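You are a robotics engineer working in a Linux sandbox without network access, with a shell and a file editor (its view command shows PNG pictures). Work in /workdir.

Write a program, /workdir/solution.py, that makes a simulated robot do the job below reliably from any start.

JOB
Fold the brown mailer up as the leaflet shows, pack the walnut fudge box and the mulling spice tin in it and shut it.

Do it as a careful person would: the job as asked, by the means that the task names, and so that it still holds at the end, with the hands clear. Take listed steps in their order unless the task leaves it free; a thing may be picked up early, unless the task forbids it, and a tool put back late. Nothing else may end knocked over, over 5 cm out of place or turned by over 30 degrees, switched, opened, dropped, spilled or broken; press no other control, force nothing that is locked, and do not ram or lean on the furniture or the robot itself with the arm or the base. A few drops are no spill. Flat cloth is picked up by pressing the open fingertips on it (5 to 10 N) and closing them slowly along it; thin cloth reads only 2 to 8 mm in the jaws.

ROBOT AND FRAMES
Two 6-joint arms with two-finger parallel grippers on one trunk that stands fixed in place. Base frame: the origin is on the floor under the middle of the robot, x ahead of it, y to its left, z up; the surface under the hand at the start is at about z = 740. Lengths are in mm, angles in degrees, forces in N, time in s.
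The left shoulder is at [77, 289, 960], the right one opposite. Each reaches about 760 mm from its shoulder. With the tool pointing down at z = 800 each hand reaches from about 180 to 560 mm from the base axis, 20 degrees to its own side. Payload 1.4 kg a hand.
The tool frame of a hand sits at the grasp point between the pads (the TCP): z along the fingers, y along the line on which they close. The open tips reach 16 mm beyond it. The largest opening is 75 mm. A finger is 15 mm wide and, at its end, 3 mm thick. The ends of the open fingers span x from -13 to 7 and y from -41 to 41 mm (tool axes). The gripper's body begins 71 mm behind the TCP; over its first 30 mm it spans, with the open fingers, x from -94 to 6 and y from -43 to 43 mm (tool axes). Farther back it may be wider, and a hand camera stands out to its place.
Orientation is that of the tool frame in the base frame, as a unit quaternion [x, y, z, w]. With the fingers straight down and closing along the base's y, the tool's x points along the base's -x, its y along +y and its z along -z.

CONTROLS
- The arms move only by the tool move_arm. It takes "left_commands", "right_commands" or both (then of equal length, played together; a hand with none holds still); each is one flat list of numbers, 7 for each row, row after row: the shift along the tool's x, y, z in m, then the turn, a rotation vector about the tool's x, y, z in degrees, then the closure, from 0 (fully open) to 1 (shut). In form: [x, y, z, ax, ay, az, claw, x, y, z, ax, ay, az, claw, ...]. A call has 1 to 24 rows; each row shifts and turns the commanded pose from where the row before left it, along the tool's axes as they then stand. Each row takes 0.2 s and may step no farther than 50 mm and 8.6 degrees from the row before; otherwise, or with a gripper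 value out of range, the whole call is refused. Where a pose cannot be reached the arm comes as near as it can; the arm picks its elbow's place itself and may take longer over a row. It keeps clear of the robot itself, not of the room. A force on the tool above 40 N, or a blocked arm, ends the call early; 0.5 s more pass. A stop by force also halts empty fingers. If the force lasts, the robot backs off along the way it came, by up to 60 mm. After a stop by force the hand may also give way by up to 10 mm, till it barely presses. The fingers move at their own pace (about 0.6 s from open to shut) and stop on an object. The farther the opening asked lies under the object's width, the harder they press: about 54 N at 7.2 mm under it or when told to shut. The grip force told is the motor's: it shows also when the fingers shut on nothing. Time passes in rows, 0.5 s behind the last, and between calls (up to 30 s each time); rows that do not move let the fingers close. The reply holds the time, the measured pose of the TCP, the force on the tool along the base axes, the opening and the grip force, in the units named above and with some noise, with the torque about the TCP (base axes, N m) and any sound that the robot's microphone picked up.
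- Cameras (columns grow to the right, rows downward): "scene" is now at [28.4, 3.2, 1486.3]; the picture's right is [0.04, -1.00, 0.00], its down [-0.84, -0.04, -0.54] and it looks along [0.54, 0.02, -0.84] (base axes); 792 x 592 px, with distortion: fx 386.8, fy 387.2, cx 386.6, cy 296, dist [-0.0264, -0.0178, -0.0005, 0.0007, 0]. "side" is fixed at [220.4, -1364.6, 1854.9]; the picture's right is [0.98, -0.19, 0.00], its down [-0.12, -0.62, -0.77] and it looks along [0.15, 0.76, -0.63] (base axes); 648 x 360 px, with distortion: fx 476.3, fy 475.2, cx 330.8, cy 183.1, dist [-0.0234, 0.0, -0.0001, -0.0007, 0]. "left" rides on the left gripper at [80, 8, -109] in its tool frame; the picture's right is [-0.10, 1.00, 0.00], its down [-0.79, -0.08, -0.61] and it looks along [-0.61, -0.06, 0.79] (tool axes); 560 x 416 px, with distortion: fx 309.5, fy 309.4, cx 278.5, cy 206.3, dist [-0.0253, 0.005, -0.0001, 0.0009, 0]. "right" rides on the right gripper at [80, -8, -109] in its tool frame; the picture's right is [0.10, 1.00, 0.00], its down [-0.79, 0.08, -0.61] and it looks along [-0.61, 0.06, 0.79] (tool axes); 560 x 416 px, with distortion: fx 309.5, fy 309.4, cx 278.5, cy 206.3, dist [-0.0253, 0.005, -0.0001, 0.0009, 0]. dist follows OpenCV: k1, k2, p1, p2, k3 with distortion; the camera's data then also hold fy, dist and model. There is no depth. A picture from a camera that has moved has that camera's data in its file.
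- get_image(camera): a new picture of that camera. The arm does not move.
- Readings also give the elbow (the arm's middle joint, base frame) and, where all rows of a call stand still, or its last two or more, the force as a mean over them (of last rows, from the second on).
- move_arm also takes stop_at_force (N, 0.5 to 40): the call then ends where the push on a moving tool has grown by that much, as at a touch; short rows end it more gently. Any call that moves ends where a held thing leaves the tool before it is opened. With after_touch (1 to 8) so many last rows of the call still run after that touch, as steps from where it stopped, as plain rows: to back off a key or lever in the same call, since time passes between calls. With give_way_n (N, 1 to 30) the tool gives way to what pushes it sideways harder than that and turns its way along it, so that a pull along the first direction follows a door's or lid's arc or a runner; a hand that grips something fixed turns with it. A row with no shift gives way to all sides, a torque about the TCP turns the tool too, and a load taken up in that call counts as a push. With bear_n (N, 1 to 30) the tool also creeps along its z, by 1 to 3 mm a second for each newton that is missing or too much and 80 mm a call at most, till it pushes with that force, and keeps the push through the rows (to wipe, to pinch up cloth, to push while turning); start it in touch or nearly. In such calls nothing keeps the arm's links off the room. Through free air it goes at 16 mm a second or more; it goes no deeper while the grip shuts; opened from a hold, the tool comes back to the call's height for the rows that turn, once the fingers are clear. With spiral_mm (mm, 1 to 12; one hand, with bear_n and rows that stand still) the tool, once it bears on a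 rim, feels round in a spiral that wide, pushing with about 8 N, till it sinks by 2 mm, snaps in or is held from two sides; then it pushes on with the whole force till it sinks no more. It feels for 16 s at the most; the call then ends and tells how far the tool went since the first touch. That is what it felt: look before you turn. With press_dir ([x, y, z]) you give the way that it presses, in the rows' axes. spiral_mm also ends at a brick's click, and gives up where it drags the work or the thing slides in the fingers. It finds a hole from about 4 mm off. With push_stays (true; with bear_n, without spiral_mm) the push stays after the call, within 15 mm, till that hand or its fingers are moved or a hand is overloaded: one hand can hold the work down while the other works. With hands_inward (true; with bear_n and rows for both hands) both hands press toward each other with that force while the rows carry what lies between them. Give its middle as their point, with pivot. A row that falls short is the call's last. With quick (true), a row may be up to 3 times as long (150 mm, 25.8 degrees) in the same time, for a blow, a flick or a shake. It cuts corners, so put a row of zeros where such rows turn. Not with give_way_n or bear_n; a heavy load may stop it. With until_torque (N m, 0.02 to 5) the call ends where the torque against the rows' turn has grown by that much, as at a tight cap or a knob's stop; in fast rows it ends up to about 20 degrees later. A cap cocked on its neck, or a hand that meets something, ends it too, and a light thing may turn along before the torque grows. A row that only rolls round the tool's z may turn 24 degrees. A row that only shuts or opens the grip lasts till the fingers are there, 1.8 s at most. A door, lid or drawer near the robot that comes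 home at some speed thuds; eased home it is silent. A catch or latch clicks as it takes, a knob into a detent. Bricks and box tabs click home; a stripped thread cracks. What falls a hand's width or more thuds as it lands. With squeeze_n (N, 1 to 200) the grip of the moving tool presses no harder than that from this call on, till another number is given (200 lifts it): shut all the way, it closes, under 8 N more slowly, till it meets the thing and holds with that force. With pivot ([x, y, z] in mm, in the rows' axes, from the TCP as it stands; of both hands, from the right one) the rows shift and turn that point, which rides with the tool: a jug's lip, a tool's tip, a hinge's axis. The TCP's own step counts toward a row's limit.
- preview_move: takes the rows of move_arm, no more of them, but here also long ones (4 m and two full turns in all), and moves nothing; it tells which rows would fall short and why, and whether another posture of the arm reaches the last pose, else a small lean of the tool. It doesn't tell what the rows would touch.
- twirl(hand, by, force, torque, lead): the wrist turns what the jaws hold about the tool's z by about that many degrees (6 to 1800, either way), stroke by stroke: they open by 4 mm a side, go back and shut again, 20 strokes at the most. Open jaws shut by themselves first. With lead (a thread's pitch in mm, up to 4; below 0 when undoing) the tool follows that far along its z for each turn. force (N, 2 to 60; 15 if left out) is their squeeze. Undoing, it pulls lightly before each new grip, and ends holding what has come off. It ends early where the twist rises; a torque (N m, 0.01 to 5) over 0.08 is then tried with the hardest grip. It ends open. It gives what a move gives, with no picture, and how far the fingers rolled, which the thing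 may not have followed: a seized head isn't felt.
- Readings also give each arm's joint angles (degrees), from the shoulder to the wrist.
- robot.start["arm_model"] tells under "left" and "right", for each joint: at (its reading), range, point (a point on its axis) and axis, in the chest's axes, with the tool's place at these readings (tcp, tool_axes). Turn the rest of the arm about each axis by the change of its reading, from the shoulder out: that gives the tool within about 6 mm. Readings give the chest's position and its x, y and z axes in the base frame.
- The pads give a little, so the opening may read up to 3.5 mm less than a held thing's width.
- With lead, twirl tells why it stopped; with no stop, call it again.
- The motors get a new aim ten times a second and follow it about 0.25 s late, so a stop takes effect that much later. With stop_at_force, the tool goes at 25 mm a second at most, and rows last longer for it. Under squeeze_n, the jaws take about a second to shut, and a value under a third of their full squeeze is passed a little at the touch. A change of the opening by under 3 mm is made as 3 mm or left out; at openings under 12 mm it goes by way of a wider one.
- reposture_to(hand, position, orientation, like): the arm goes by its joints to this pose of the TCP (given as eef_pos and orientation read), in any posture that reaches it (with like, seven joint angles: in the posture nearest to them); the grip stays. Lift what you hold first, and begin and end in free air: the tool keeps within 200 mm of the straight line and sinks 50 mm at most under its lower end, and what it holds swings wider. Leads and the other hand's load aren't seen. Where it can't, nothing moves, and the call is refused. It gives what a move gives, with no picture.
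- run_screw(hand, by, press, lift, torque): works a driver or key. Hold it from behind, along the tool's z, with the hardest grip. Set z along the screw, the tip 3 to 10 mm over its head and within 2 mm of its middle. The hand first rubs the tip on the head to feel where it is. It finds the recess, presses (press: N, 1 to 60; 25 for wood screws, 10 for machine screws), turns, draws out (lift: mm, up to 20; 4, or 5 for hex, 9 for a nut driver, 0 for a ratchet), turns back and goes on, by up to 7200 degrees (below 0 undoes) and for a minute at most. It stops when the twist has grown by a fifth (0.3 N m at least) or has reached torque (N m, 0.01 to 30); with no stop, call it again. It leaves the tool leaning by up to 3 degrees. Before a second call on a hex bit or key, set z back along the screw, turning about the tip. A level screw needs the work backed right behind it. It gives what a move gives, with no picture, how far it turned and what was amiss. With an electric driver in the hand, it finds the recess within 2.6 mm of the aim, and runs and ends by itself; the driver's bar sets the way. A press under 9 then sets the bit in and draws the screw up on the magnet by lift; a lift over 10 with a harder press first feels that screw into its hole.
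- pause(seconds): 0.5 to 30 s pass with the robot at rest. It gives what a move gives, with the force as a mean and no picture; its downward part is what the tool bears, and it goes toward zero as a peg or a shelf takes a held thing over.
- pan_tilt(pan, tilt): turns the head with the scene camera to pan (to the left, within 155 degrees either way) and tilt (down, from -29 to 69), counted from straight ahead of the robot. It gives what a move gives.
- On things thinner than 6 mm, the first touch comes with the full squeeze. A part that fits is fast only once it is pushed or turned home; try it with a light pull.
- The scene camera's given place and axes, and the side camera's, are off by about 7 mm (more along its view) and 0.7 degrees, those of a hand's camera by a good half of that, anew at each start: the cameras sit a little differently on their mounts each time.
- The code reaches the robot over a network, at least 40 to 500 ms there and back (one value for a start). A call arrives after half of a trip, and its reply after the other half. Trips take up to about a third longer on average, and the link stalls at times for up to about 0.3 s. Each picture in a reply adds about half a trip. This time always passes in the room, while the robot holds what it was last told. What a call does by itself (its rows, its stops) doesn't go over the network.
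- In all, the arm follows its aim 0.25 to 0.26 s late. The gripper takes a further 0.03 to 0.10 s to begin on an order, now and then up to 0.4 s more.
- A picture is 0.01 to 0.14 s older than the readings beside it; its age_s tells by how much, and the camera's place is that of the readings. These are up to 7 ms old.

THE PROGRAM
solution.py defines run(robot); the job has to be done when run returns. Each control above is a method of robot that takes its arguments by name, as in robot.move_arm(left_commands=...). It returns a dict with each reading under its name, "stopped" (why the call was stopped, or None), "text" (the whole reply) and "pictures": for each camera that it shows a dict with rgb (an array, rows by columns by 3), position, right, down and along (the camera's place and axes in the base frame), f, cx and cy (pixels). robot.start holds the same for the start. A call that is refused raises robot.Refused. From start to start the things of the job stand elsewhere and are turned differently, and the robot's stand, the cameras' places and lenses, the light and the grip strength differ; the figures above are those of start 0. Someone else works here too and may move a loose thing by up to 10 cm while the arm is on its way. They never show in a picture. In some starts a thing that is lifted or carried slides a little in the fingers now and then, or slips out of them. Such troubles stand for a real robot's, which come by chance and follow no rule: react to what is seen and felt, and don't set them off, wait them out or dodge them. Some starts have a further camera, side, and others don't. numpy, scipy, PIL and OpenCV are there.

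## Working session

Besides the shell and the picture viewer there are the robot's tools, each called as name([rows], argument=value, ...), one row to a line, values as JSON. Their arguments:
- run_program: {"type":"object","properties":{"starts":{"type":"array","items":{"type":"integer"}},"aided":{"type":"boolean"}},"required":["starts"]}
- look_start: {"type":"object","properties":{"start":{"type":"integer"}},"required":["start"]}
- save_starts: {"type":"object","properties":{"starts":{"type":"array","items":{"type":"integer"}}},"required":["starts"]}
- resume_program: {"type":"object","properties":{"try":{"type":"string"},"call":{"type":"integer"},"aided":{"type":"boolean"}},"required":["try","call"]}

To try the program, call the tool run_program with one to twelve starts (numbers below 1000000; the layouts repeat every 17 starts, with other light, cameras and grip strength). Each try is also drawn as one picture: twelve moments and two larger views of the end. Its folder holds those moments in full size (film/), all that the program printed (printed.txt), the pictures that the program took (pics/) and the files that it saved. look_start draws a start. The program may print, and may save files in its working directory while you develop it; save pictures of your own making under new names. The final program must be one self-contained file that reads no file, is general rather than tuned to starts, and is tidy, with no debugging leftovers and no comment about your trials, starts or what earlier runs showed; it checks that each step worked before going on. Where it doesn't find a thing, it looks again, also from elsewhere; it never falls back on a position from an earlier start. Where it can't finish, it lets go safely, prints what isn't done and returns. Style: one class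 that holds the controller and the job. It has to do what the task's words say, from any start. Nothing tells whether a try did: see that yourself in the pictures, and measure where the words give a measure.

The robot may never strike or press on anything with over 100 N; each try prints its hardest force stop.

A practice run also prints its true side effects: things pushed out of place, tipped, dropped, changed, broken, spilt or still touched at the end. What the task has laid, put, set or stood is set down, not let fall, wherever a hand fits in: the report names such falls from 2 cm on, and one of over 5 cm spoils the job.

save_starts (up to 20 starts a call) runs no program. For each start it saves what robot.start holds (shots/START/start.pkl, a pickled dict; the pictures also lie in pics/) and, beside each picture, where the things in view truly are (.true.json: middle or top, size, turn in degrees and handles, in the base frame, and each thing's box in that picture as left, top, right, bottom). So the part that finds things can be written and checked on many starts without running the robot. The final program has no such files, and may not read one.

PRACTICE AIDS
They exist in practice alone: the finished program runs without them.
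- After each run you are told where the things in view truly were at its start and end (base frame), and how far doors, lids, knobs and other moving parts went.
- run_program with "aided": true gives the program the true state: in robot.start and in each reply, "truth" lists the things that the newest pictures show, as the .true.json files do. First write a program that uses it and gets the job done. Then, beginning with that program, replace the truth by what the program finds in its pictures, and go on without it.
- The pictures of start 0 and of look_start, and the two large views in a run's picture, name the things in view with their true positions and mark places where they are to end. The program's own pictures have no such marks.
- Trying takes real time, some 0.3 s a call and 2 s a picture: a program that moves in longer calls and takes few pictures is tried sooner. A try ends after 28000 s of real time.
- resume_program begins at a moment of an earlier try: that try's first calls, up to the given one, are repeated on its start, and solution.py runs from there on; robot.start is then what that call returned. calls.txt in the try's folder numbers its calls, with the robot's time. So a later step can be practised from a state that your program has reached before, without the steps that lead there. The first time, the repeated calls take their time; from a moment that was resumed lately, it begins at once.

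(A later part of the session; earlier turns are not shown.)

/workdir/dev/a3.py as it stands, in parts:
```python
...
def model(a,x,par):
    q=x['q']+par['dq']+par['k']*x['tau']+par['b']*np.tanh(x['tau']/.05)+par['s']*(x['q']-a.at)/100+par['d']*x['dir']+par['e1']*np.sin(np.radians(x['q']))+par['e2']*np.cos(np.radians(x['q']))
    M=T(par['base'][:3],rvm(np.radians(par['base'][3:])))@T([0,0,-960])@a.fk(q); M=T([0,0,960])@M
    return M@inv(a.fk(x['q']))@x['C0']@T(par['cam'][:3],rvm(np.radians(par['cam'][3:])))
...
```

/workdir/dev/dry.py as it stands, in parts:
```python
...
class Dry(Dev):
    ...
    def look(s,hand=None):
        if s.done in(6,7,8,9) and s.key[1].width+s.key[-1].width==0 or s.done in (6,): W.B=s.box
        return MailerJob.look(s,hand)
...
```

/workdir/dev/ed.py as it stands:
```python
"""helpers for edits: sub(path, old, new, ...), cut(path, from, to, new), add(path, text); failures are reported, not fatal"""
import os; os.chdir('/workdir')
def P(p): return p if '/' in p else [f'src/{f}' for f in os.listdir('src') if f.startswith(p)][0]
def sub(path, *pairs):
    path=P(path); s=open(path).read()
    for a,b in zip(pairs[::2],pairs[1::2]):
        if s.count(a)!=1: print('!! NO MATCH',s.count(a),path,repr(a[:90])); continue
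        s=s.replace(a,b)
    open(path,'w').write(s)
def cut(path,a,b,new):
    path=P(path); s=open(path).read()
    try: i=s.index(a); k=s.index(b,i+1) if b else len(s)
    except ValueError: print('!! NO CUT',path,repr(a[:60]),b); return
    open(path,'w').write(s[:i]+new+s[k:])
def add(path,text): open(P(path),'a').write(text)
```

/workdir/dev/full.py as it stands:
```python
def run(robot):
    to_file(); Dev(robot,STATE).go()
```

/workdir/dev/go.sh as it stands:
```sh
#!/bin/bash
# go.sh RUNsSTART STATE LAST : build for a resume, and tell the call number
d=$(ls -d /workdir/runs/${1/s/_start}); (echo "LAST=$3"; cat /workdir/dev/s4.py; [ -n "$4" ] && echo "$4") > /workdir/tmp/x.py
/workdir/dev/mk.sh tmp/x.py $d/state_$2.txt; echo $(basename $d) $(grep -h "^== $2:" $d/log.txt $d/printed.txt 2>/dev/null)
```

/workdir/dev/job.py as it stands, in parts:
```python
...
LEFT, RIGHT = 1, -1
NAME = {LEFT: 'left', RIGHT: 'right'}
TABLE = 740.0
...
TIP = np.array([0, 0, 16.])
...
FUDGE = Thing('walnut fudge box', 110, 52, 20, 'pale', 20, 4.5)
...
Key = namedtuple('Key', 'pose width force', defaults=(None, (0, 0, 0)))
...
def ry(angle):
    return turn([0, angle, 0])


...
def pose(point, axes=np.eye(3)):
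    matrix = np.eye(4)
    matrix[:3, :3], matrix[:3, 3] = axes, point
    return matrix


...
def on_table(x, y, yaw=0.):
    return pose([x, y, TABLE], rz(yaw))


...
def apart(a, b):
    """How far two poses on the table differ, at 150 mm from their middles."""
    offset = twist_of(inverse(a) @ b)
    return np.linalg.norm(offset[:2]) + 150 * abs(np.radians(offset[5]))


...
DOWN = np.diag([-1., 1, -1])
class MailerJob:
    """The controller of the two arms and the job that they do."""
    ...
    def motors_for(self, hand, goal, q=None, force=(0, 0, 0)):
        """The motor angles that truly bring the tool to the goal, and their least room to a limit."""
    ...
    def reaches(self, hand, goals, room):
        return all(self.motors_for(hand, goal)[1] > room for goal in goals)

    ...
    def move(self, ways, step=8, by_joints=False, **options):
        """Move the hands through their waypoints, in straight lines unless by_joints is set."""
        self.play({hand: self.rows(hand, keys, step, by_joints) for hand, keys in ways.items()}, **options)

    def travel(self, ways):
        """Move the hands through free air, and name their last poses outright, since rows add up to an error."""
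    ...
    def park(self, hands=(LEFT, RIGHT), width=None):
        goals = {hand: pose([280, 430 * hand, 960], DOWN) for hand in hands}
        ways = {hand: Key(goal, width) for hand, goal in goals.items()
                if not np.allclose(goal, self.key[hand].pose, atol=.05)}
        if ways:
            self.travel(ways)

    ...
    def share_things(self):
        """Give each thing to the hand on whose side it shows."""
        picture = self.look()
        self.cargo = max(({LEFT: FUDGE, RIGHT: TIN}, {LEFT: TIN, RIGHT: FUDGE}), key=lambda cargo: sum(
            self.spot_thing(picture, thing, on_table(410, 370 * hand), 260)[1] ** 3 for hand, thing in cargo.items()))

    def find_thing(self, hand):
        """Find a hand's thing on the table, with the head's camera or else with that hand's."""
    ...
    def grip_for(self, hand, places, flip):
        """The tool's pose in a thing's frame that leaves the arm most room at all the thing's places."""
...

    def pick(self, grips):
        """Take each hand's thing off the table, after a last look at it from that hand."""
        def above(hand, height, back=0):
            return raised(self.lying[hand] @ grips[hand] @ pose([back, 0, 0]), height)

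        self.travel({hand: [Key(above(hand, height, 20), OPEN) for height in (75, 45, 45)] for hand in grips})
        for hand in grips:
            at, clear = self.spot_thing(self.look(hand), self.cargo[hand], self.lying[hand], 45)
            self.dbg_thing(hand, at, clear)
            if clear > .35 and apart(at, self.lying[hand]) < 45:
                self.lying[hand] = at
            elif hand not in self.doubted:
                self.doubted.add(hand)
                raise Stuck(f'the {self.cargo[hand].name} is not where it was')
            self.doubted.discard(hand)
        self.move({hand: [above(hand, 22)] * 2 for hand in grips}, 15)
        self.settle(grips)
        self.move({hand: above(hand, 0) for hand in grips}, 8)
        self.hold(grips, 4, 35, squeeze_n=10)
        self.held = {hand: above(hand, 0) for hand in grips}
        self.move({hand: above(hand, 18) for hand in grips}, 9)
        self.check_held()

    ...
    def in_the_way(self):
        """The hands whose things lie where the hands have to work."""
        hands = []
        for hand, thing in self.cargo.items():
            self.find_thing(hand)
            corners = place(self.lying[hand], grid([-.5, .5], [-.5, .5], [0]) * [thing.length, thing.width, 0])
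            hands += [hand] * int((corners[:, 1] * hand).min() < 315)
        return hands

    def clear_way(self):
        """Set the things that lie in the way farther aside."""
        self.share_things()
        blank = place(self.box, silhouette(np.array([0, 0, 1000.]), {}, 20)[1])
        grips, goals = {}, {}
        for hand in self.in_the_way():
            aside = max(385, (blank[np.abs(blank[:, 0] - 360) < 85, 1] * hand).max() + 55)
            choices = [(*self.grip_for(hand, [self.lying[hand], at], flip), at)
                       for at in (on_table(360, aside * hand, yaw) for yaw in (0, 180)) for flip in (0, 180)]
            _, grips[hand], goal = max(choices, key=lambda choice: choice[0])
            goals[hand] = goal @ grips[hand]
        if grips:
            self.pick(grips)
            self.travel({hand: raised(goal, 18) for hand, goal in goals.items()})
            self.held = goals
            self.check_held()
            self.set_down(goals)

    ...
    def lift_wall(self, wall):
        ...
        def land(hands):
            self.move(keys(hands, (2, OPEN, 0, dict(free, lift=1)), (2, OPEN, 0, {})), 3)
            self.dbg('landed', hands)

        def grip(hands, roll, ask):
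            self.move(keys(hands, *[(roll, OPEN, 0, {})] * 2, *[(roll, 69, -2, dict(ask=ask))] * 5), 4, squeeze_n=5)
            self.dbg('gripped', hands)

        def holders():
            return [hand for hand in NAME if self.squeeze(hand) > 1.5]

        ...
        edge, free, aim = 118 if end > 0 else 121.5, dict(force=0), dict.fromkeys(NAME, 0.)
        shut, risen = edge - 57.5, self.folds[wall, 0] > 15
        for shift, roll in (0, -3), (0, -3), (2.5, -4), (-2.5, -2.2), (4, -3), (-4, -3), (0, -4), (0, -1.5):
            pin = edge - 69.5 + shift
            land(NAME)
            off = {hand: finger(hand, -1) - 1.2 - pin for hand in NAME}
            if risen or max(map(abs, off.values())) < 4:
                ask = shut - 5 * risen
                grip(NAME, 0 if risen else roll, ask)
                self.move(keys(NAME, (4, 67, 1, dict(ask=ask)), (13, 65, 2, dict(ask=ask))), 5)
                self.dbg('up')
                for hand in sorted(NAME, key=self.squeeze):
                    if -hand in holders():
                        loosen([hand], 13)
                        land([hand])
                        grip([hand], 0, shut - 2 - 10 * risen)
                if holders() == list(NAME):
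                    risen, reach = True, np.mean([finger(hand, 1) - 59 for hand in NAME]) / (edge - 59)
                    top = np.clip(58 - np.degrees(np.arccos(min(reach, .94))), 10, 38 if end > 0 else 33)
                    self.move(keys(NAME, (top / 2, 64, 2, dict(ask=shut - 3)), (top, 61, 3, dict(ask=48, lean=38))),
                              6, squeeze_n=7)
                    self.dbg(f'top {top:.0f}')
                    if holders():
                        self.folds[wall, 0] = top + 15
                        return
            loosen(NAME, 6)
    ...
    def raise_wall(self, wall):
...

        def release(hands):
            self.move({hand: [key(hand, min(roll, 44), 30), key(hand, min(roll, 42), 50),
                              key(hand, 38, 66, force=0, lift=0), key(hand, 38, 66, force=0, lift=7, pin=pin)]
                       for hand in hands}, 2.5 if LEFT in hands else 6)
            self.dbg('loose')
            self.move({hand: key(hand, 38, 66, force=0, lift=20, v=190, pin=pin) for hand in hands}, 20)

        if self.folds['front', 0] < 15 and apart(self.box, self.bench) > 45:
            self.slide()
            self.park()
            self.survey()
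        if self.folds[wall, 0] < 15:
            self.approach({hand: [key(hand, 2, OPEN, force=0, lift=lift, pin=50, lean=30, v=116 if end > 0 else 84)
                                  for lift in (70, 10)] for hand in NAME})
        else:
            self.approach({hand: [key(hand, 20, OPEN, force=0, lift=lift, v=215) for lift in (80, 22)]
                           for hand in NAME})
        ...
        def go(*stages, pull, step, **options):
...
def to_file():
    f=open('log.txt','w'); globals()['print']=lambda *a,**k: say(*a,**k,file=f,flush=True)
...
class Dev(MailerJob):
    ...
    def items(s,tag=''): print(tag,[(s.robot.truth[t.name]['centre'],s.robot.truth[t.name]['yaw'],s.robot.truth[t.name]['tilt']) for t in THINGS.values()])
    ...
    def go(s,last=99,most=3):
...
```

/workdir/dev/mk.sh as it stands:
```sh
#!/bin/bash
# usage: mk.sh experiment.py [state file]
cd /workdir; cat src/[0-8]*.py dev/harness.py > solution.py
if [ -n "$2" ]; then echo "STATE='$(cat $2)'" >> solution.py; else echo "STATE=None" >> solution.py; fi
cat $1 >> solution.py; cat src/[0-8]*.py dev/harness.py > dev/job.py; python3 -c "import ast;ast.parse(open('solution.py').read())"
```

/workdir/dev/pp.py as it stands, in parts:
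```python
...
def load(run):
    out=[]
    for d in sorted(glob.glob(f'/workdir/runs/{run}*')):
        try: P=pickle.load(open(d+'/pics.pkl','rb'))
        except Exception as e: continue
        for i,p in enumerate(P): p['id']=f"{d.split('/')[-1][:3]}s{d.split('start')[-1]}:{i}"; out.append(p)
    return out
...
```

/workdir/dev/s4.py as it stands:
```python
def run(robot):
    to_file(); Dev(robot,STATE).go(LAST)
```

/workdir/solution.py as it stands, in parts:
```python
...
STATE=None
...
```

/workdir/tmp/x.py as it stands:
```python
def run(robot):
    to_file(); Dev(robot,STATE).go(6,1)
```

```bash
cd /workdir; grep -h "^   cal\|^blank" runs/081_start118/log.txt | cut -c1-150; sed -n '/## raise the back/,$p' runs/081_start118/log.txt | cut -c1-175 | head -60
```

```text
blank [334.  24.] [-6.8  0.1  7.1 -0.1  0.5  0.1] off[ 0.   0.  -1.1]
   cal left sights 12 tips 2 touches 3 miss 1.3 [ 0.6  0.9  0.  -0.3 -0.5 -2.1  6.1  6.6 -1.6  0.3 -1.2]
   cal right sights 12 tips 2 touches 3 miss 1.4 [-0.8  0.6 -0.3  2.7  0.4  1.3  7.2  9.9 -2.4 -0.  -0.9]
## raise the back wall
154 landed  | l[126,113,6.0]/[49,114,2.7] F[1,2,19] w75 g0 r[46,-117,3.1]/[123,-118,6.5] F[2,-1,21] w75 g0
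155 gripped box[386, -4, 3, 0] | l[119,114,0.4]/[52,115,2.4] F[0,0,19] w65 g13 r[47,-117,3.0]/[117,-119,1.0] F[2,-2,20] w68 g10
156 up bw=15 lbe=6 rbe=7 | l[118,114,19.5]/[56,114,3.8] F[2,2,19] w61 g10 r[47,-117,3.6]/[114,-118,20.1] F[3,-2,21] w67 g6
158 landed lbe=10 rbe=0 | r[42,-116,2.9]/[119,-117,6.3] F[2,0,21] w75 g0
159 gripped rbe=4 | r[42,-115,3.3]/[117,-117,4.2] F[3,0,20] w72 g4
161 landed bw=12 lbe=-0 rbe=9 | l[124,116,5.8]/[47,117,2.8] F[-1,0,18] w75 g0
162 gripped lbe=3 | l[119,114,3.9]/[48,115,3.0] F[0,1,16] w69 g9
163 top 38 box[379, -4, 3, 0] bw=53 lbe=-2 rbe=5 | l[104,115,40.6]/[60,116,5.2] F[4,-3,12] w54 g11 r[57,-117,5.7]/[101,-118,42.0] F[4,4,8] w55 g10
   refit 0.62 shift [-3.3 -0.2  0.2] off[-0.8 -0.8 -0.7]
165 regrip box[382, -5, 5, 0] lid=-2 rbe=9 | l[105,114,39.4]/[61,115,4.7] F[2,-2,13] w54 g11 r[46,-119,3.6]/[92,-121,4.1] F[0,-1,15] w43 g1
166 regrip bw=51 lbe=13 rbe=14 | l[96,116,2.8]/[49,117,3.2] F[1,4,14] w44 g5 r[49,-118,3.8]/[92,-120,4.2] F[1,-1,16] w41 g0
167 over 50 bw=133 lbe=0 llw=-21 rbe=0 rlw=-22 | l[59,114,14.3]/[51,114,4.8] F[0,0,10] w10 g0 r[47,-118,4.2]/[55,-119,13.6] F[4,2,8] w10 g4
169 loose box[382, -3, 3, 0] bw=70 lbe=2 llw=-10 rbe=6 rlw=-9 | l[102,115,52.2]/[48,115,9.9] F[1,0,-2] w66 g0 r[45,-119,9.5]/[99,-120,51.8] F[1,0,-1] w66 g0
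174 true  survey 0.86 off[-1.2 -1.3 -0.7] back=70
== 5: call 175 t=281.5 cpu=24
## raise the front wall
180 landed  | l[-52,84,2.8]/[-129,85,5.2] F[-2,2,25] w75 g0 r[-133,-85,6.2]/[-56,-86,2.9] F[-2,-1,23] w75 g0
181 gripped box[380, -4, 3, 0] | l[-53,86,1.7]/[-124,86,-0.7] F[-2,3,24] w69 g5 r[-127,-85,-0.7]/[-58,-86,1.4] F[-2,-1,24] w67 g3
182 up fw=15 | l[-52,86,3.8]/[-118,86,18.4] F[-1,0,21] w65 g3 r[-121,-84,18.4]/[-55,-85,3.3] F[-1,-2,22] w65 g12
184 landed fw=0 | l[-50,84,3.2]/[-127,85,5.3] F[-3,2,25] w75 g0
185 gripped  | l[-50,85,2.0]/[-121,86,2.5] F[-4,2,25] w69 g6
187 landed  | r[-131,-83,5.0]/[-53,-83,2.6] F[-2,-2,24] w75 g0
188 gripped  | r[-124,-83,2.8]/[-52,-84,2.1] F[-2,-2,24] w70 g6
189 top 33  | l[-52,84,3.8]/[-94,85,28.7] F[1,2,17] w46 g0 r[-98,-84,29.8]/[-54,-84,3.7] F[2,-1,20] w48 g0
   refit 0.49 shift [-2.5 -0.5 -0.2] off[-1.7 -0.9 -0.9]
192 landed  | l[-53,85,2.7]/[-130,86,5.0] F[-3,3,25] w74 g0 r[-131,-84,5.5]/[-54,-85,3.0] F[0,0,19] w75 g0
193 gripped  | l[-53,85,1.4]/[-123,86,1.6] F[-2,2,26] w67 g7 r[-126,-83,2.3]/[-54,-84,2.0] F[-2,-2,24] w69 g4
194 up  | l[-52,84,3.2]/[-112,85,15.5] F[1,1,20] w59 g0 r[-112,-83,16.3]/[-53,-84,3.8] F[0,-1,22] w59 g0
   refit 0.51 shift [-0.2 -0.1 -0. ] off[-0.9 -1.1 -0.9]
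197 landed  | l[-54,84,2.2]/[-130,86,4.4] F[-2,3,25] w75 g0 r[-133,-83,4.7]/[-56,-84,2.5] F[0,-2,25] w75 g0
198 gripped  | l[-54,85,1.9]/[-122,86,1.7] F[-2,2,25] w66 g7 r[-124,-83,2.3]/[-54,-84,2.8] F[-3,-2,24] w67 g8
199 up fw=14 | l[-52,84,3.4]/[-119,86,17.7] F[-2,2,23] w66 g4 r[-124,-84,17.0]/[-56,-85,2.4] F[-1,-1,23] w67 g5
201 landed fw=0 | l[-54,85,2.2]/[-131,86,5.0] F[-3,2,25] w75 g0
202 gripped  | l[-55,85,1.5]/[-122,86,2.0] F[-3,2,25] w64 g6
204 landed  | r[-136,-84,4.1]/[-59,-85,1.5] F[-1,-1,26] w75 g0
205 gripped  | r[-125,-84,2.6]/[-59,-85,2.4] F[-2,-1,24] w64 g7
206 top 33  | l[-56,85,3.9]/[-99,85,30.3] F[0,1,16] w48 g0 r[-103,-85,30.8]/[-59,-85,4.0] F[2,-1,18] w49 g0
   refit 0.47 shift [-0.9  0.2 -0.1] off[-1.7 -0.8 -1. ]
209 landed  | l[-52,83,2.2]/[-129,84,4.7] F[-2,2,25] w75 g0 r[-134,-84,4.2]/[-57,-86,1.3] F[-2,-2,25] w75 g0
210 gripped  | l[-52,83,1.4]/[-121,85,2.1] F[-5,2,25] w67 g6 r[-125,-84,3.0]/[-55,-85,2.5] F[-2,-2,24] w67 g9
211 up fw=15 | l[-51,83,3.4]/[-118,84,18.7] F[-2,1,22] w67 g4 r[-123,-84,18.3]/[-55,-85,3.2] F[-1,-1,23] w67 g7
213 landed box[378, -4, 3, 0] fw=0 | l[-48,84,2.2]/[-125,86,4.5] F[-2,3,24] w75 g0
214 gripped  | l[-47,84,2.1]/[-120,85,2.5] F[-3,2,24] w71 g7
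216 landed  | r[-131,-83,5.7]/[-53,-84,3.2] F[-1,-1,22] w75 g0
217 gripped  | r[-124,-83,2.9]/[-52,-85,2.6] F[-2,-2,23] w70 g4
218 top 33  | l[-49,84,3.6]/[-92,84,29.6] F[2,2,18] w48 g0 r[-99,-84,31.6]/[-55,-85,4.1] F[3,-2,18] w50 g0
   refit 0.49 shift [-0.8 -0.5 -0.3] off[-1.6 -1.4 -1.3]
221 landed  | l[-51,84,3.6]/[-129,86,5.4] F[-2,3,22] w75 g0 r[-132,-83,5.3]/[-55,-85,2.9] F[-1,-2,22] w75 g0
222 gripped  | l[-52,84,2.7]/[-121,86,2.4] F[-3,3,25] w67 g7 r[-127,-83,2.2]/[-57,-85,1.8] F[-2,-2,24] w68 g6
223 up  | l[-52,84,3.3]/[-113,85,16.0] F[0,1,21] w59 g0 r[-118,-84,16.0]/[-57,-85,2.9] F[0,-1,21] w60 g0
   refit 0.49 shift [-0.1 -0.1  0. ] off[-1.7 -1.5 -1.3]
226 landed  | l[-50,83,2.9]/[-127,85,5.8] F[-2,3,26] w75 g0 r[-132,-83,4.6]/[-55,-84,1.3] F[-2,-3,25] w74 g0
227 gripped  | l[-50,83,3.2]/[-120,84,3.7] F[-3,1,23] w68 g6 r[-125,-83,3.2]/[-53,-84,2.0] F[-2,-1,24] w69 g8
228 up  | l[-50,82,3.6]/[-111,83,16.8] F[1,2,21] w60 g0 r[-113,-83,16.2]/[-54,-84,3.5] F[1,0,20] w58 g0
   refit 0.49 shift [-0.1  0.  -0. ] off[-0.8 -1.5 -1.3]
231 landed  | l[-49,84,3.5]/[-126,85,5.5] F[-2,1,22] w75 g0 r[-130,-83,4.9]/[-53,-85,2.4] F[-1,-2,25] w74 g0
232 gripped  | l[-50,84,1.8]/[-121,86,2.1] F[-4,3,26] w69 g6 r[-120,-83,3.2]/[-55,-84,2.6] F[1,-1,23] w63 g6
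233 up  | l[-50,83,3.6]/[-109,84,15.4] F[0,0,20] w57 g0 r[-113,-83,16.1]/[-54,-84,3.2] F[0,-1,20] w58 g0
   refit 0.48 shift [-0.2  0.1 -0.1] off[-1.  -1.3 -1.3]
```

```bash
cd /workdir; dev/go.sh 081s113 3 5
```

```text
081_start113 == 3: call 134 t=194.0 cpu=17
```

resume_program(try="081_start113", call=134, aided=true)

```text
start 113: the program ran to its end; ended at 300 s after 52 calls; force stops 0; side effects: none; picture: runs/082_start113/film.png
truly, at the start (base frame, mm): brown mailer middle [319.0, 28.0, 741.0], turned -129.0 degrees; walnut fudge box middle [363.0, 383.0, 750.0], turned -102.0 degrees; brown mailer inside top [322.0, 26.0, 743.0], turned -129.0 degrees; mulling spice tin middle [357.0, -271.0, 749.0], turned -78.0 degrees; brown mailer left front ear middle [326.0, 178.0, 741.0], turned to -0.0 degrees (shut 90.0, open 0.0); brown mailer right outer wall middle [237.0, -73.0, 741.0], turned to -0.0 degrees (shut 90.0, open 0.0); brown mailer right wall top middle [215.0, -100.0, 741.0], turned to 0.0 degrees (shut 90.0, open 0.0); brown mailer right back ear middle [312.0, -122.0, 741.0], turned to 0.0 degrees (shut 90.0, open 0.0); brown mailer right inner wall middle [194.0, -127.0, 741.0], turned to 0.0 degrees (shut 90.0, open 0.0); brown mailer left wall top middle [423.0, 156.0, 741.0], turned to 0.0 degrees (shut 90.0, open 0.0); brown mailer left outer wall middle [401.0, 129.0, 741.0], turned to -0.0 degrees (shut 90.0, open 0.0); brown mailer left inner wall middle [444.0, 183.0, 741.0], turned to 0.0 degrees (shut 90.0, open 0.0); brown mailer right front ear middle [174.0, -10.0, 741.0], turned to -0.0 degrees (shut 90.0, open 0.0); brown mailer back wall middle [390.0, -29.0, 741.0], turned to -0.0 degrees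 (shut 90.0, open 0.0); brown mailer front wall middle [249.0, 85.0, 741.0], turned to 0.0 degrees (shut 90.0, open 0.0); brown mailer right lid wing middle [390.0, -171.0, 741.0], turned to 0.0 degrees (shut 90.0, open 0.0)
truly, at the end (base frame, mm): brown mailer middle [384.0, 1.0, 742.0], turned -92.0 degrees; walnut fudge box middle [363.0, 383.0, 750.0], turned -102.0 degrees; brown mailer inside top [388.0, 1.0, 743.0], turned -92.0 degrees; mulling spice tin middle [356.0, -384.0, 749.0], turned -1.0 degrees; brown mailer left inner wall middle [390.0, 201.0, 742.0], turned to 0.0 degrees (shut 90.0, open 0.0); brown mailer right inner wall middle [377.0, -198.0, 743.0], turned to 0.0 degrees (shut 90.0, open 0.0); teal t-shirt middle [556.0, -529.0, 774.0], its own corners (two of the hem, then the upper outer ends) [[556.0, -598.0, 742.0], [557.0, -541.0, 741.0], [650.0, -501.0, 741.0], [475.0, -588.0, 745.0]], the middle of its top edge [562.0, -438.0, 741.0], 21% lying open; brown mailer left wall top middle [389.0, 166.0, 742.0], turned to 1.3 degrees (shut 90.0, open 0.0); brown mailer right wall top middle [378.0, -163.0, 742.0], turned to 1.3 degrees (shut 90.0, open 0.0); brown mailer left front ear middle [299.0, 126.0, 742.0], turned to 0.5 degrees (shut 90.0, open 0.0); brown mailer right front ear middle [290.0, -117.0, 742.0], turned to 0.3 degrees (shut 90.0, open 0.0); brown mailer left outer wall middle [388.0, 131.0, 742.0], turned to -0.0 degrees (shut 90.0, open 0.0); brown mailer right outer wall middle [379.0, -128.0, 742.0], turned to 0.2 degrees (shut 90.0, open 0.0); brown mailer right lid wing middle [482.0, -112.0, 855.0], turned to -7.7 degrees (shut 90.0, open 0.0); brown mailer left lid wing middle [490.0, 108.0, 854.0], turned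 to -9.5 degrees (shut 90.0, open 0.0); brown mailer right back ear middle [445.0, -122.0, 771.0], turned to 7.4 degrees (shut 90.0, open 0.0)
truly, parts that move: brown mailer left front ear turns from 90 (shut) to 0 (open) degrees: -0 at the start, -0 to 0.5 on the way, 0.5 at the end; brown mailer right outer wall turns from 90 (shut) to 0 (open) degrees: -0 at the start, -5.4 to 0.2 on the way, 0.2 at the end; brown mailer right wall top turns from 90 (shut) to 0 (open) degrees: 0 at the start, 0 to 4.7 on the way, 1.3 at the end; brown mailer right back ear turns from 90 (shut) to 0 (open) degrees: 0 at the start, 0 to 20 on the way, 7.4 at the end; brown mailer right inner wall turns from 90 (shut) to 0 (open) degrees: 0 at the start, 0 to 0.1 on the way, 0 at the end; brown mailer left wall top turns from 90 (shut) to 0 (open) degrees: 0 at the start, 0 to 1.9 on the way, 1.3 at the end; brown mailer left outer wall turns from 90 (shut) to 0 (open) degrees: -0 at the start, -0.7 to 0.4 on the way, -0 at the end; brown mailer left inner wall turns from 90 (shut) to 0 (open) degrees: 0 at the start, 0 to 0 on the way, 0 at the end
LOG 4:2 done 5 t 300.2
```

```bash
cd /workdir; grep -h "^   cal" runs/081_start113/log.txt runs/081_start112/log.txt | cut -c1-150; sed -n '/## raise the back/,$p' runs/082_start113/log.txt | cut -c1-165 | head -30; echo; for d in runs/07[15]_start*; do echo -n "$(basename $d | sed 's/_start/s/'):"; sed -n '/## raise the back/,/== 5/p' $d/log.txt | grep -c " up "|tr '\n' '/'; sed -n '/## raise the front/,/== 6/p' $d/log.txt | grep -c " up " | tr '\n' ' '; done; echo; python3 - <<'EOF'
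import glob
for s in (112,113,116,118):
    L=[l.split() for l in open(f'/workdir/runs/080_start{s}/calls.txt')]
    im=[i for i,l in enumerate(L) if l[3]=='get_image' and 140<i<340]
    print(s,[b-a-1 for a,b in zip(im,im[1:])])
EOF
```

```text
   cal left sights 12 tips 2 touches 3 miss 1.2 [-1.3  0.2 -0.5  2.5  0.2 -0.2 -3.  -8.7 -3.  -0.  -0.5]
   cal right sights 12 tips 2 touches 3 miss 1.6 [ 1.7  0.9  0.1  0.7  0.3 -4.7  7.  -4.6 -0.5 -0.1 -1.1]
   cal left sights 12 tips 2 touches 3 miss 1.2 [ 0.7  1.  -0.5  3.8 -0.9 -1.2 11.6  0.1 -3.7  0.  -1.1]
   cal right sights 12 tips 2 touches 3 miss 1.5 [ -0.2   0.6   0.1  -1.3   0.8  -3.1 -11.8  -0.1   0.1  -0.3  -1.1]
## raise the back wall
165 landed  | l[123,121,5.7]/[46,119,2.6] F[2,0,20] w74 g0 r[52,-113,3.2]/[129,-111,6.5] F[1,0,20] w75 g0
166 gripped box[387, 1, -3, 0] | l[116,121,0.9]/[50,119,2.5] F[1,1,20] w63 g11 r[56,-113,2.6]/[122,-112,0.3] F[0,-1,19] w64 g11
167 up bw=15 lbe=7 rbe=7 | l[115,120,19.6]/[54,118,3.7] F[2,0,19] w60 g8 r[61,-112,4.2]/[121,-111,19.9] F[3,0,16] w60 g7
169 landed lbe=12 rbe=0 | r[49,-113,2.7]/[126,-111,5.1] F[0,-1,21] w75 g0
170 gripped bw=13 | r[49,-112,3.1]/[122,-111,3.6] F[2,-1,20] w71 g9
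172 landed bw=11 lbe=-1 rbe=10 | l[121,121,5.6]/[43,118,2.8] F[0,0,19] w75 g0
173 gripped lbe=5 | l[116,119,3.8]/[43,117,2.8] F[3,0,20] w71 g9
174 top 38 box[382, 1, -2, 0] bw=51 rbe=5 | l[102,119,40.4]/[57,119,4.0] F[4,-3,10] w55 g8 r[61,-114,5.2]/[105,-114,41.2] F[4,2,11] w55 g8
   refit 0.61 shift [-3.1  0.2  0.5] off[-0.4  1.3  1.2]
176 regrip box[384, 0, -1, 0] lid=-2 rbe=20 | l[101,119,39.4]/[56,119,3.8] F[2,-2,12] w55 g7 r[52,-115,4.3]/[97,-116,4.8] F[4,0,11] w42 g4
177 regrip bw=48 lbe=12 llw=-6 rbe=9 | l[96,120,3.7]/[50,119,2.8] F[1,1,13] w44 g0 r[55,-117,3.7]/[101,-116,4.5] F[0,-1,12] w43 g0
178 over 50 bw=131 lbe=1 llw=-21 rlw=-15 row=-5 rwt=5 | l[58,121,14.2]/[50,120,4.3] F[5,-3,10] w10 g0 r[53,-113,8.1]/[61,-113,18.5] F[-3,-3,16] w11 g1
180 loose bw=71 llw=-10 rlw=-8 row=0 rwt=1 | l[98,121,51.9]/[44,120,9.5] F[0,-1,-1] w66 g0 r[50,-115,10.3]/[104,-114,52.3] F[0,0,-1] w66 g0
185 true  survey 0.80 off[-0.7  2.2  1.3] back=70
== 5: call 186 t=300.2 cpu=9
LOG 1:1 2:1 3:1 4:2 5:1 t 300.2

071s17:1/1 071s18:1/1 071s19:1/1 071s20:1/1 071s21:1/1 071s23:1/1 071s24:1/1 071s25:1/1 075s39:1/1 075s43:1/0 075s44:1/2 075s45:1/1 075s46:1/3 075s47:9/1 075s48:1/1 075s49:1/1 075s50:1/1 
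112 [0, 3, 6, 3, 11, 4, 4, 4, 4, 4, 4, 4, 10, 3, 11, 4, 4, 4, 4, 4, 4, 4, 10, 3, 10, 9, 3, 4, 11, 10]
113 [0, 3, 6, 3, 11, 4, 4, 4, 4, 4, 4, 4, 10, 3, 11, 4, 4, 4, 4, 4, 4, 4, 10, 3, 11, 4, 4, 4, 4, 4, 4, 4]
116 [3, 11, 4, 4, 4, 4, 4, 4, 4, 10, 3, 10, 9, 3, 10, 16, 2, 5, 17, 2, 5, 18, 2, 5]
118 [3, 11, 4, 4, 4, 10, 4, 4, 4, 10, 2, 4]
```

```bash
cd /workdir
for d in runs/07[15]_start*; do echo -n "$(basename $d | sed 's/_start/s/'):"; sed -n '1,/## raise the front/p' $d/log.txt | grep -o "box\[[0-9]*" | tail -1 | tr -d 'box[\n'; echo -n ' '; done; echo; sed -n 1,25p dev/dry.py | cut -c1-200; cat > /tmp/r.py <<'EOF'
import sys,pickle; sys.path.insert(0,'/workdir/dev')
from job import *
class R: 
    start=pickle.load(open('/workdir/shots/0/start.pkl','rb'))
j=MailerJob(R)
for y in (200,282,400,480):
    print(y,[ (x,round(max(j.grip_for(1,[on_table(x,y,-94)],f)[0] for f in (0,180)))) for x in (480,500,520,540,560,580,600)])
for lean in (20,30,40):
    print(lean,[(x,round(min(j.motors_for(1,pose(np.array([x,y,TABLE+z])-ry(-lean)@DOWN@TIP,ry(-lean)@DOWN))[1] for z in (6,70) for y in (170,300,500)))) for x in (450,500,600,640,660,680)])
EOF
python3 /tmp/r.py
```

```text
071s17:373 071s18:375 071s19:383 071s20:375 071s21:341 071s23:371 071s24:379 071s25:372 075s39:391 075s43:318 075s44:397 075s45:378 075s46:373 075s47:371 075s48:381 075s49:347 075s50:366 
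"""dry run of the whole flow on a fake robot whose world follows the plan: python3 dry.py N [first step] [-v]"""
from fake import *
import io,contextlib
def side(h): return side_folds(h,90,90,90)
AFTER={5:{('back',0):66},6:{('front',0):85},7:{('back ear',1):88,('front ear',1):88},8:{('back ear',-1):88,('front ear',-1):88,('back',0):60},9:{**side(-1),('back',0):89,('front',0):89},10:side(1),14:
class World(Fake):
    def __init__(s,n):
        Fake.__init__(s,n); s.folds={}; T={t['name']:t for t in s.truth}; s.things={h:on_table(*T[t.name]['centre'][:2],T[t.name]['yaw']) for h,t in THINGS.items()}; s.start.pop('truth'); s.truth=None
    def pan_tilt(s,pan,tilt): return s.reply()
    def get_image(s,camera):
        p=dict(s.start['pictures'][camera]); h={'left':1,'right':-1}.get(camera)
        if h:
            C=s.k.true_pose(h,s.q[h])@s.k.mount[h]; p.update(position=C[:3,3],right=C[:3,0],down=C[:3,1],along=C[:3,2])
        C=s.k.given_pose(p); im=np.zeros_like(p['rgb']); im[:]=(150,155,135); faces=[]
        for k,F in panel_frames(s.folds).items():
            o=panel_corners(*k)
            for z in (0,3) if F[2,2]<.99 else (3,): faces.append((place(s.B@F,np.c_[o,o[:,0]*0+z]),np.array([205,165,110])*(.45+.55*abs(F[:3,2]@unit([.2,.3,.9]))),0))
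        for hh,t in THINGS.items(): faces.append((place(s.things[hh],np.array([[-1,-1,1],[-1,1,1],[1,1,1],[1,-1,1]])*[t.length/2,t.width/2,t.level]),(200,200,185) if hh>0 else (170,30,30),-30*(s.folds
        for o,col,b in sorted(faces,key=lambda f:-np.linalg.norm(f[0].mean(0)-C[:3,3])-f[2]):
            o=np.vstack([a+(b-a)*np.linspace(0,1,8)[:,None] for a,b in zip(o,np.roll(o,-1,0))])
            cv2.fillPoly(im,[(s.k.project(p,o,C).clip(-3e3,3e3)*16).astype(np.int32)],tuple(int(c) for c in col),cv2.LINE_AA,4)
        if h:
            for n,pt in hand_parts(s.w[h])[:10]: cv2.fillConvexPoly(im,cv2.convexHull((s.k.project(p,pt,s.k.mount[h])*16).astype(np.int32)),(50,50,50),cv2.LINE_AA,4)
        p['rgb']=im; s.last=im; return dict(pictures={camera:p},text='',stopped=None)
class Dry(Dev):
200 [(480, 15), (500, 15), (520, 15), (540, 15), (560, 11), (580, -99), (600, -99)]
282 [(480, 15), (500, 15), (520, 15), (540, 15), (560, 13), (580, -11), (600, -99)]
400 [(480, 15), (500, 15), (520, 15), (540, 15), (560, 13), (580, 1), (600, -99)]
480 [(480, 15), (500, 15), (520, 14), (540, 13), (560, 12), (580, -99), (600, -99)]
20 [(450, 56), (500, 50), (600, -99), (640, -99), (660, -99), (680, -99)]
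30 [(450, 48), (500, 61), (600, 32), (640, -99), (660, -99), (680, -99)]
40 [(450, 37), (500, 50), (600, 52), (640, 35), (660, 23), (680, 3)]
```

```bash
cd /workdir; cat > /tmp/e.py <<'EOF'
from ed import *
sub('5',
"""                grip(NAME, 0 if risen else roll, ask)
""","""                grip(NAME, roll, ask)
""",
"""                        land([hand])
                        grip([hand], 0, shut - 2 - 10 * risen)
""","""                        land([hand])
                    if -hand in holders():
                        grip([hand], 0, shut - 2 - 10 * risen)
""",
"""                    risen, reach = True, np.mean(""","""                    reach = np.mean(""",
"""        if self.folds['front', 0] < 15 and apart(self.box, self.bench) > 45:
""","""        if wall == 'front':
            self.bench = self.home @ pose([-20, 0, 0])
        if self.folds['front', 0] < 15 and (apart(self.box, self.bench) > 45 or (self.bench - self.box)[0, 3] > 28):
""")
sub('4',
"""    def pick(self, grips):
""",'''    def draw_near(self, hand):
        """If a hand's thing lies too far off to be taken from above, rake it nearer with the fingertips."""
        def key(shift, lift, lean):
            axes = ry(-lean) @ DOWN
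            return Key(pose(at[:3, 3] + [depth + shift, 0, lift] - axes @ TIP, axes), 36)

        at, thing = self.lying[hand], self.cargo[hand]
        if np.linalg.norm((at[:3, 3] - self.model[hand]['point'][0])[:2]) > 480:
            depth = .5 / (np.abs(at[0, :2]) / [thing.length, thing.width]).max()
            lean = 40 if self.reaches(hand, [key(38, lift, 40).pose for lift in (7, 70)], 4) else 45
            self.travel({hand: [key(38, lift, lean) for lift in (70, 35)]})
            self.move({hand: [key(38, 7, lean), key(-70, 7, lean), key(-60, 70, lean)]}, 10)
            self.park([hand])
            self.find_thing(hand)

    def pick(self, grips):
''',
"""        for hand in self.in_the_way():
""","""        for hand in self.in_the_way():
            self.draw_near(hand)
""")
sub('7',"""        self.find_thing(hand)
        half,""","""        self.find_thing(hand)
        self.draw_near(hand)
        half,""")
EOF
cd dev; PYTHONPATH=.:$PYTHONPATH python3 /tmp/e.py; cd ..; dev/mk.sh dev/full.py; cd dev; timeout 500 python3 dry.py 4 2>&1 | tail -1 | cut -c380-; cd ..
cat > tmp/x.py <<'EOF'
class T(Dev):
    def clear_way(s):
        if not hasattr(s,'dbg_pushed') and s.robot.truth[FUDGE.name]['centre'][0]>485:
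            s.dbg_pushed=1; s.share_things(); s.find_thing(LEFT); at=s.lying[LEFT][:3,3]; axes=ry(-35)@DOWN
            k=lambda x,z: Key(pose(at+[x,0,z]-axes@TIP,axes),36)
            s.travel({LEFT:[k(-50,70),k(-50,35)]}); s.move({LEFT:[k(-50,8),k(72,8),k(50,70)]},10); s.park(); s.look(); s.items('pushed')
        Dev.clear_way(s)
    def draw_near(s,h):
        Dev.draw_near(s,h); s.items('near')
def run(robot):
    to_file(); T(robot,STATE).go(6,3)
EOF
dev/mk.sh tmp/x.py
```

```text
y 0.94  wingL=96 | survey 0.89  wingR=96 | survey 0.94  lid=90 tuck=90 | LOG 1:1 2:1 3:1 4:1 5:1 6:1 7:1 8:1 9:1 10:1 11:1 12:1 13:1 14:1 15:1 16:1 17:1 t 727.2 | LOG  done 17 t 727.2 | sim | 727
```

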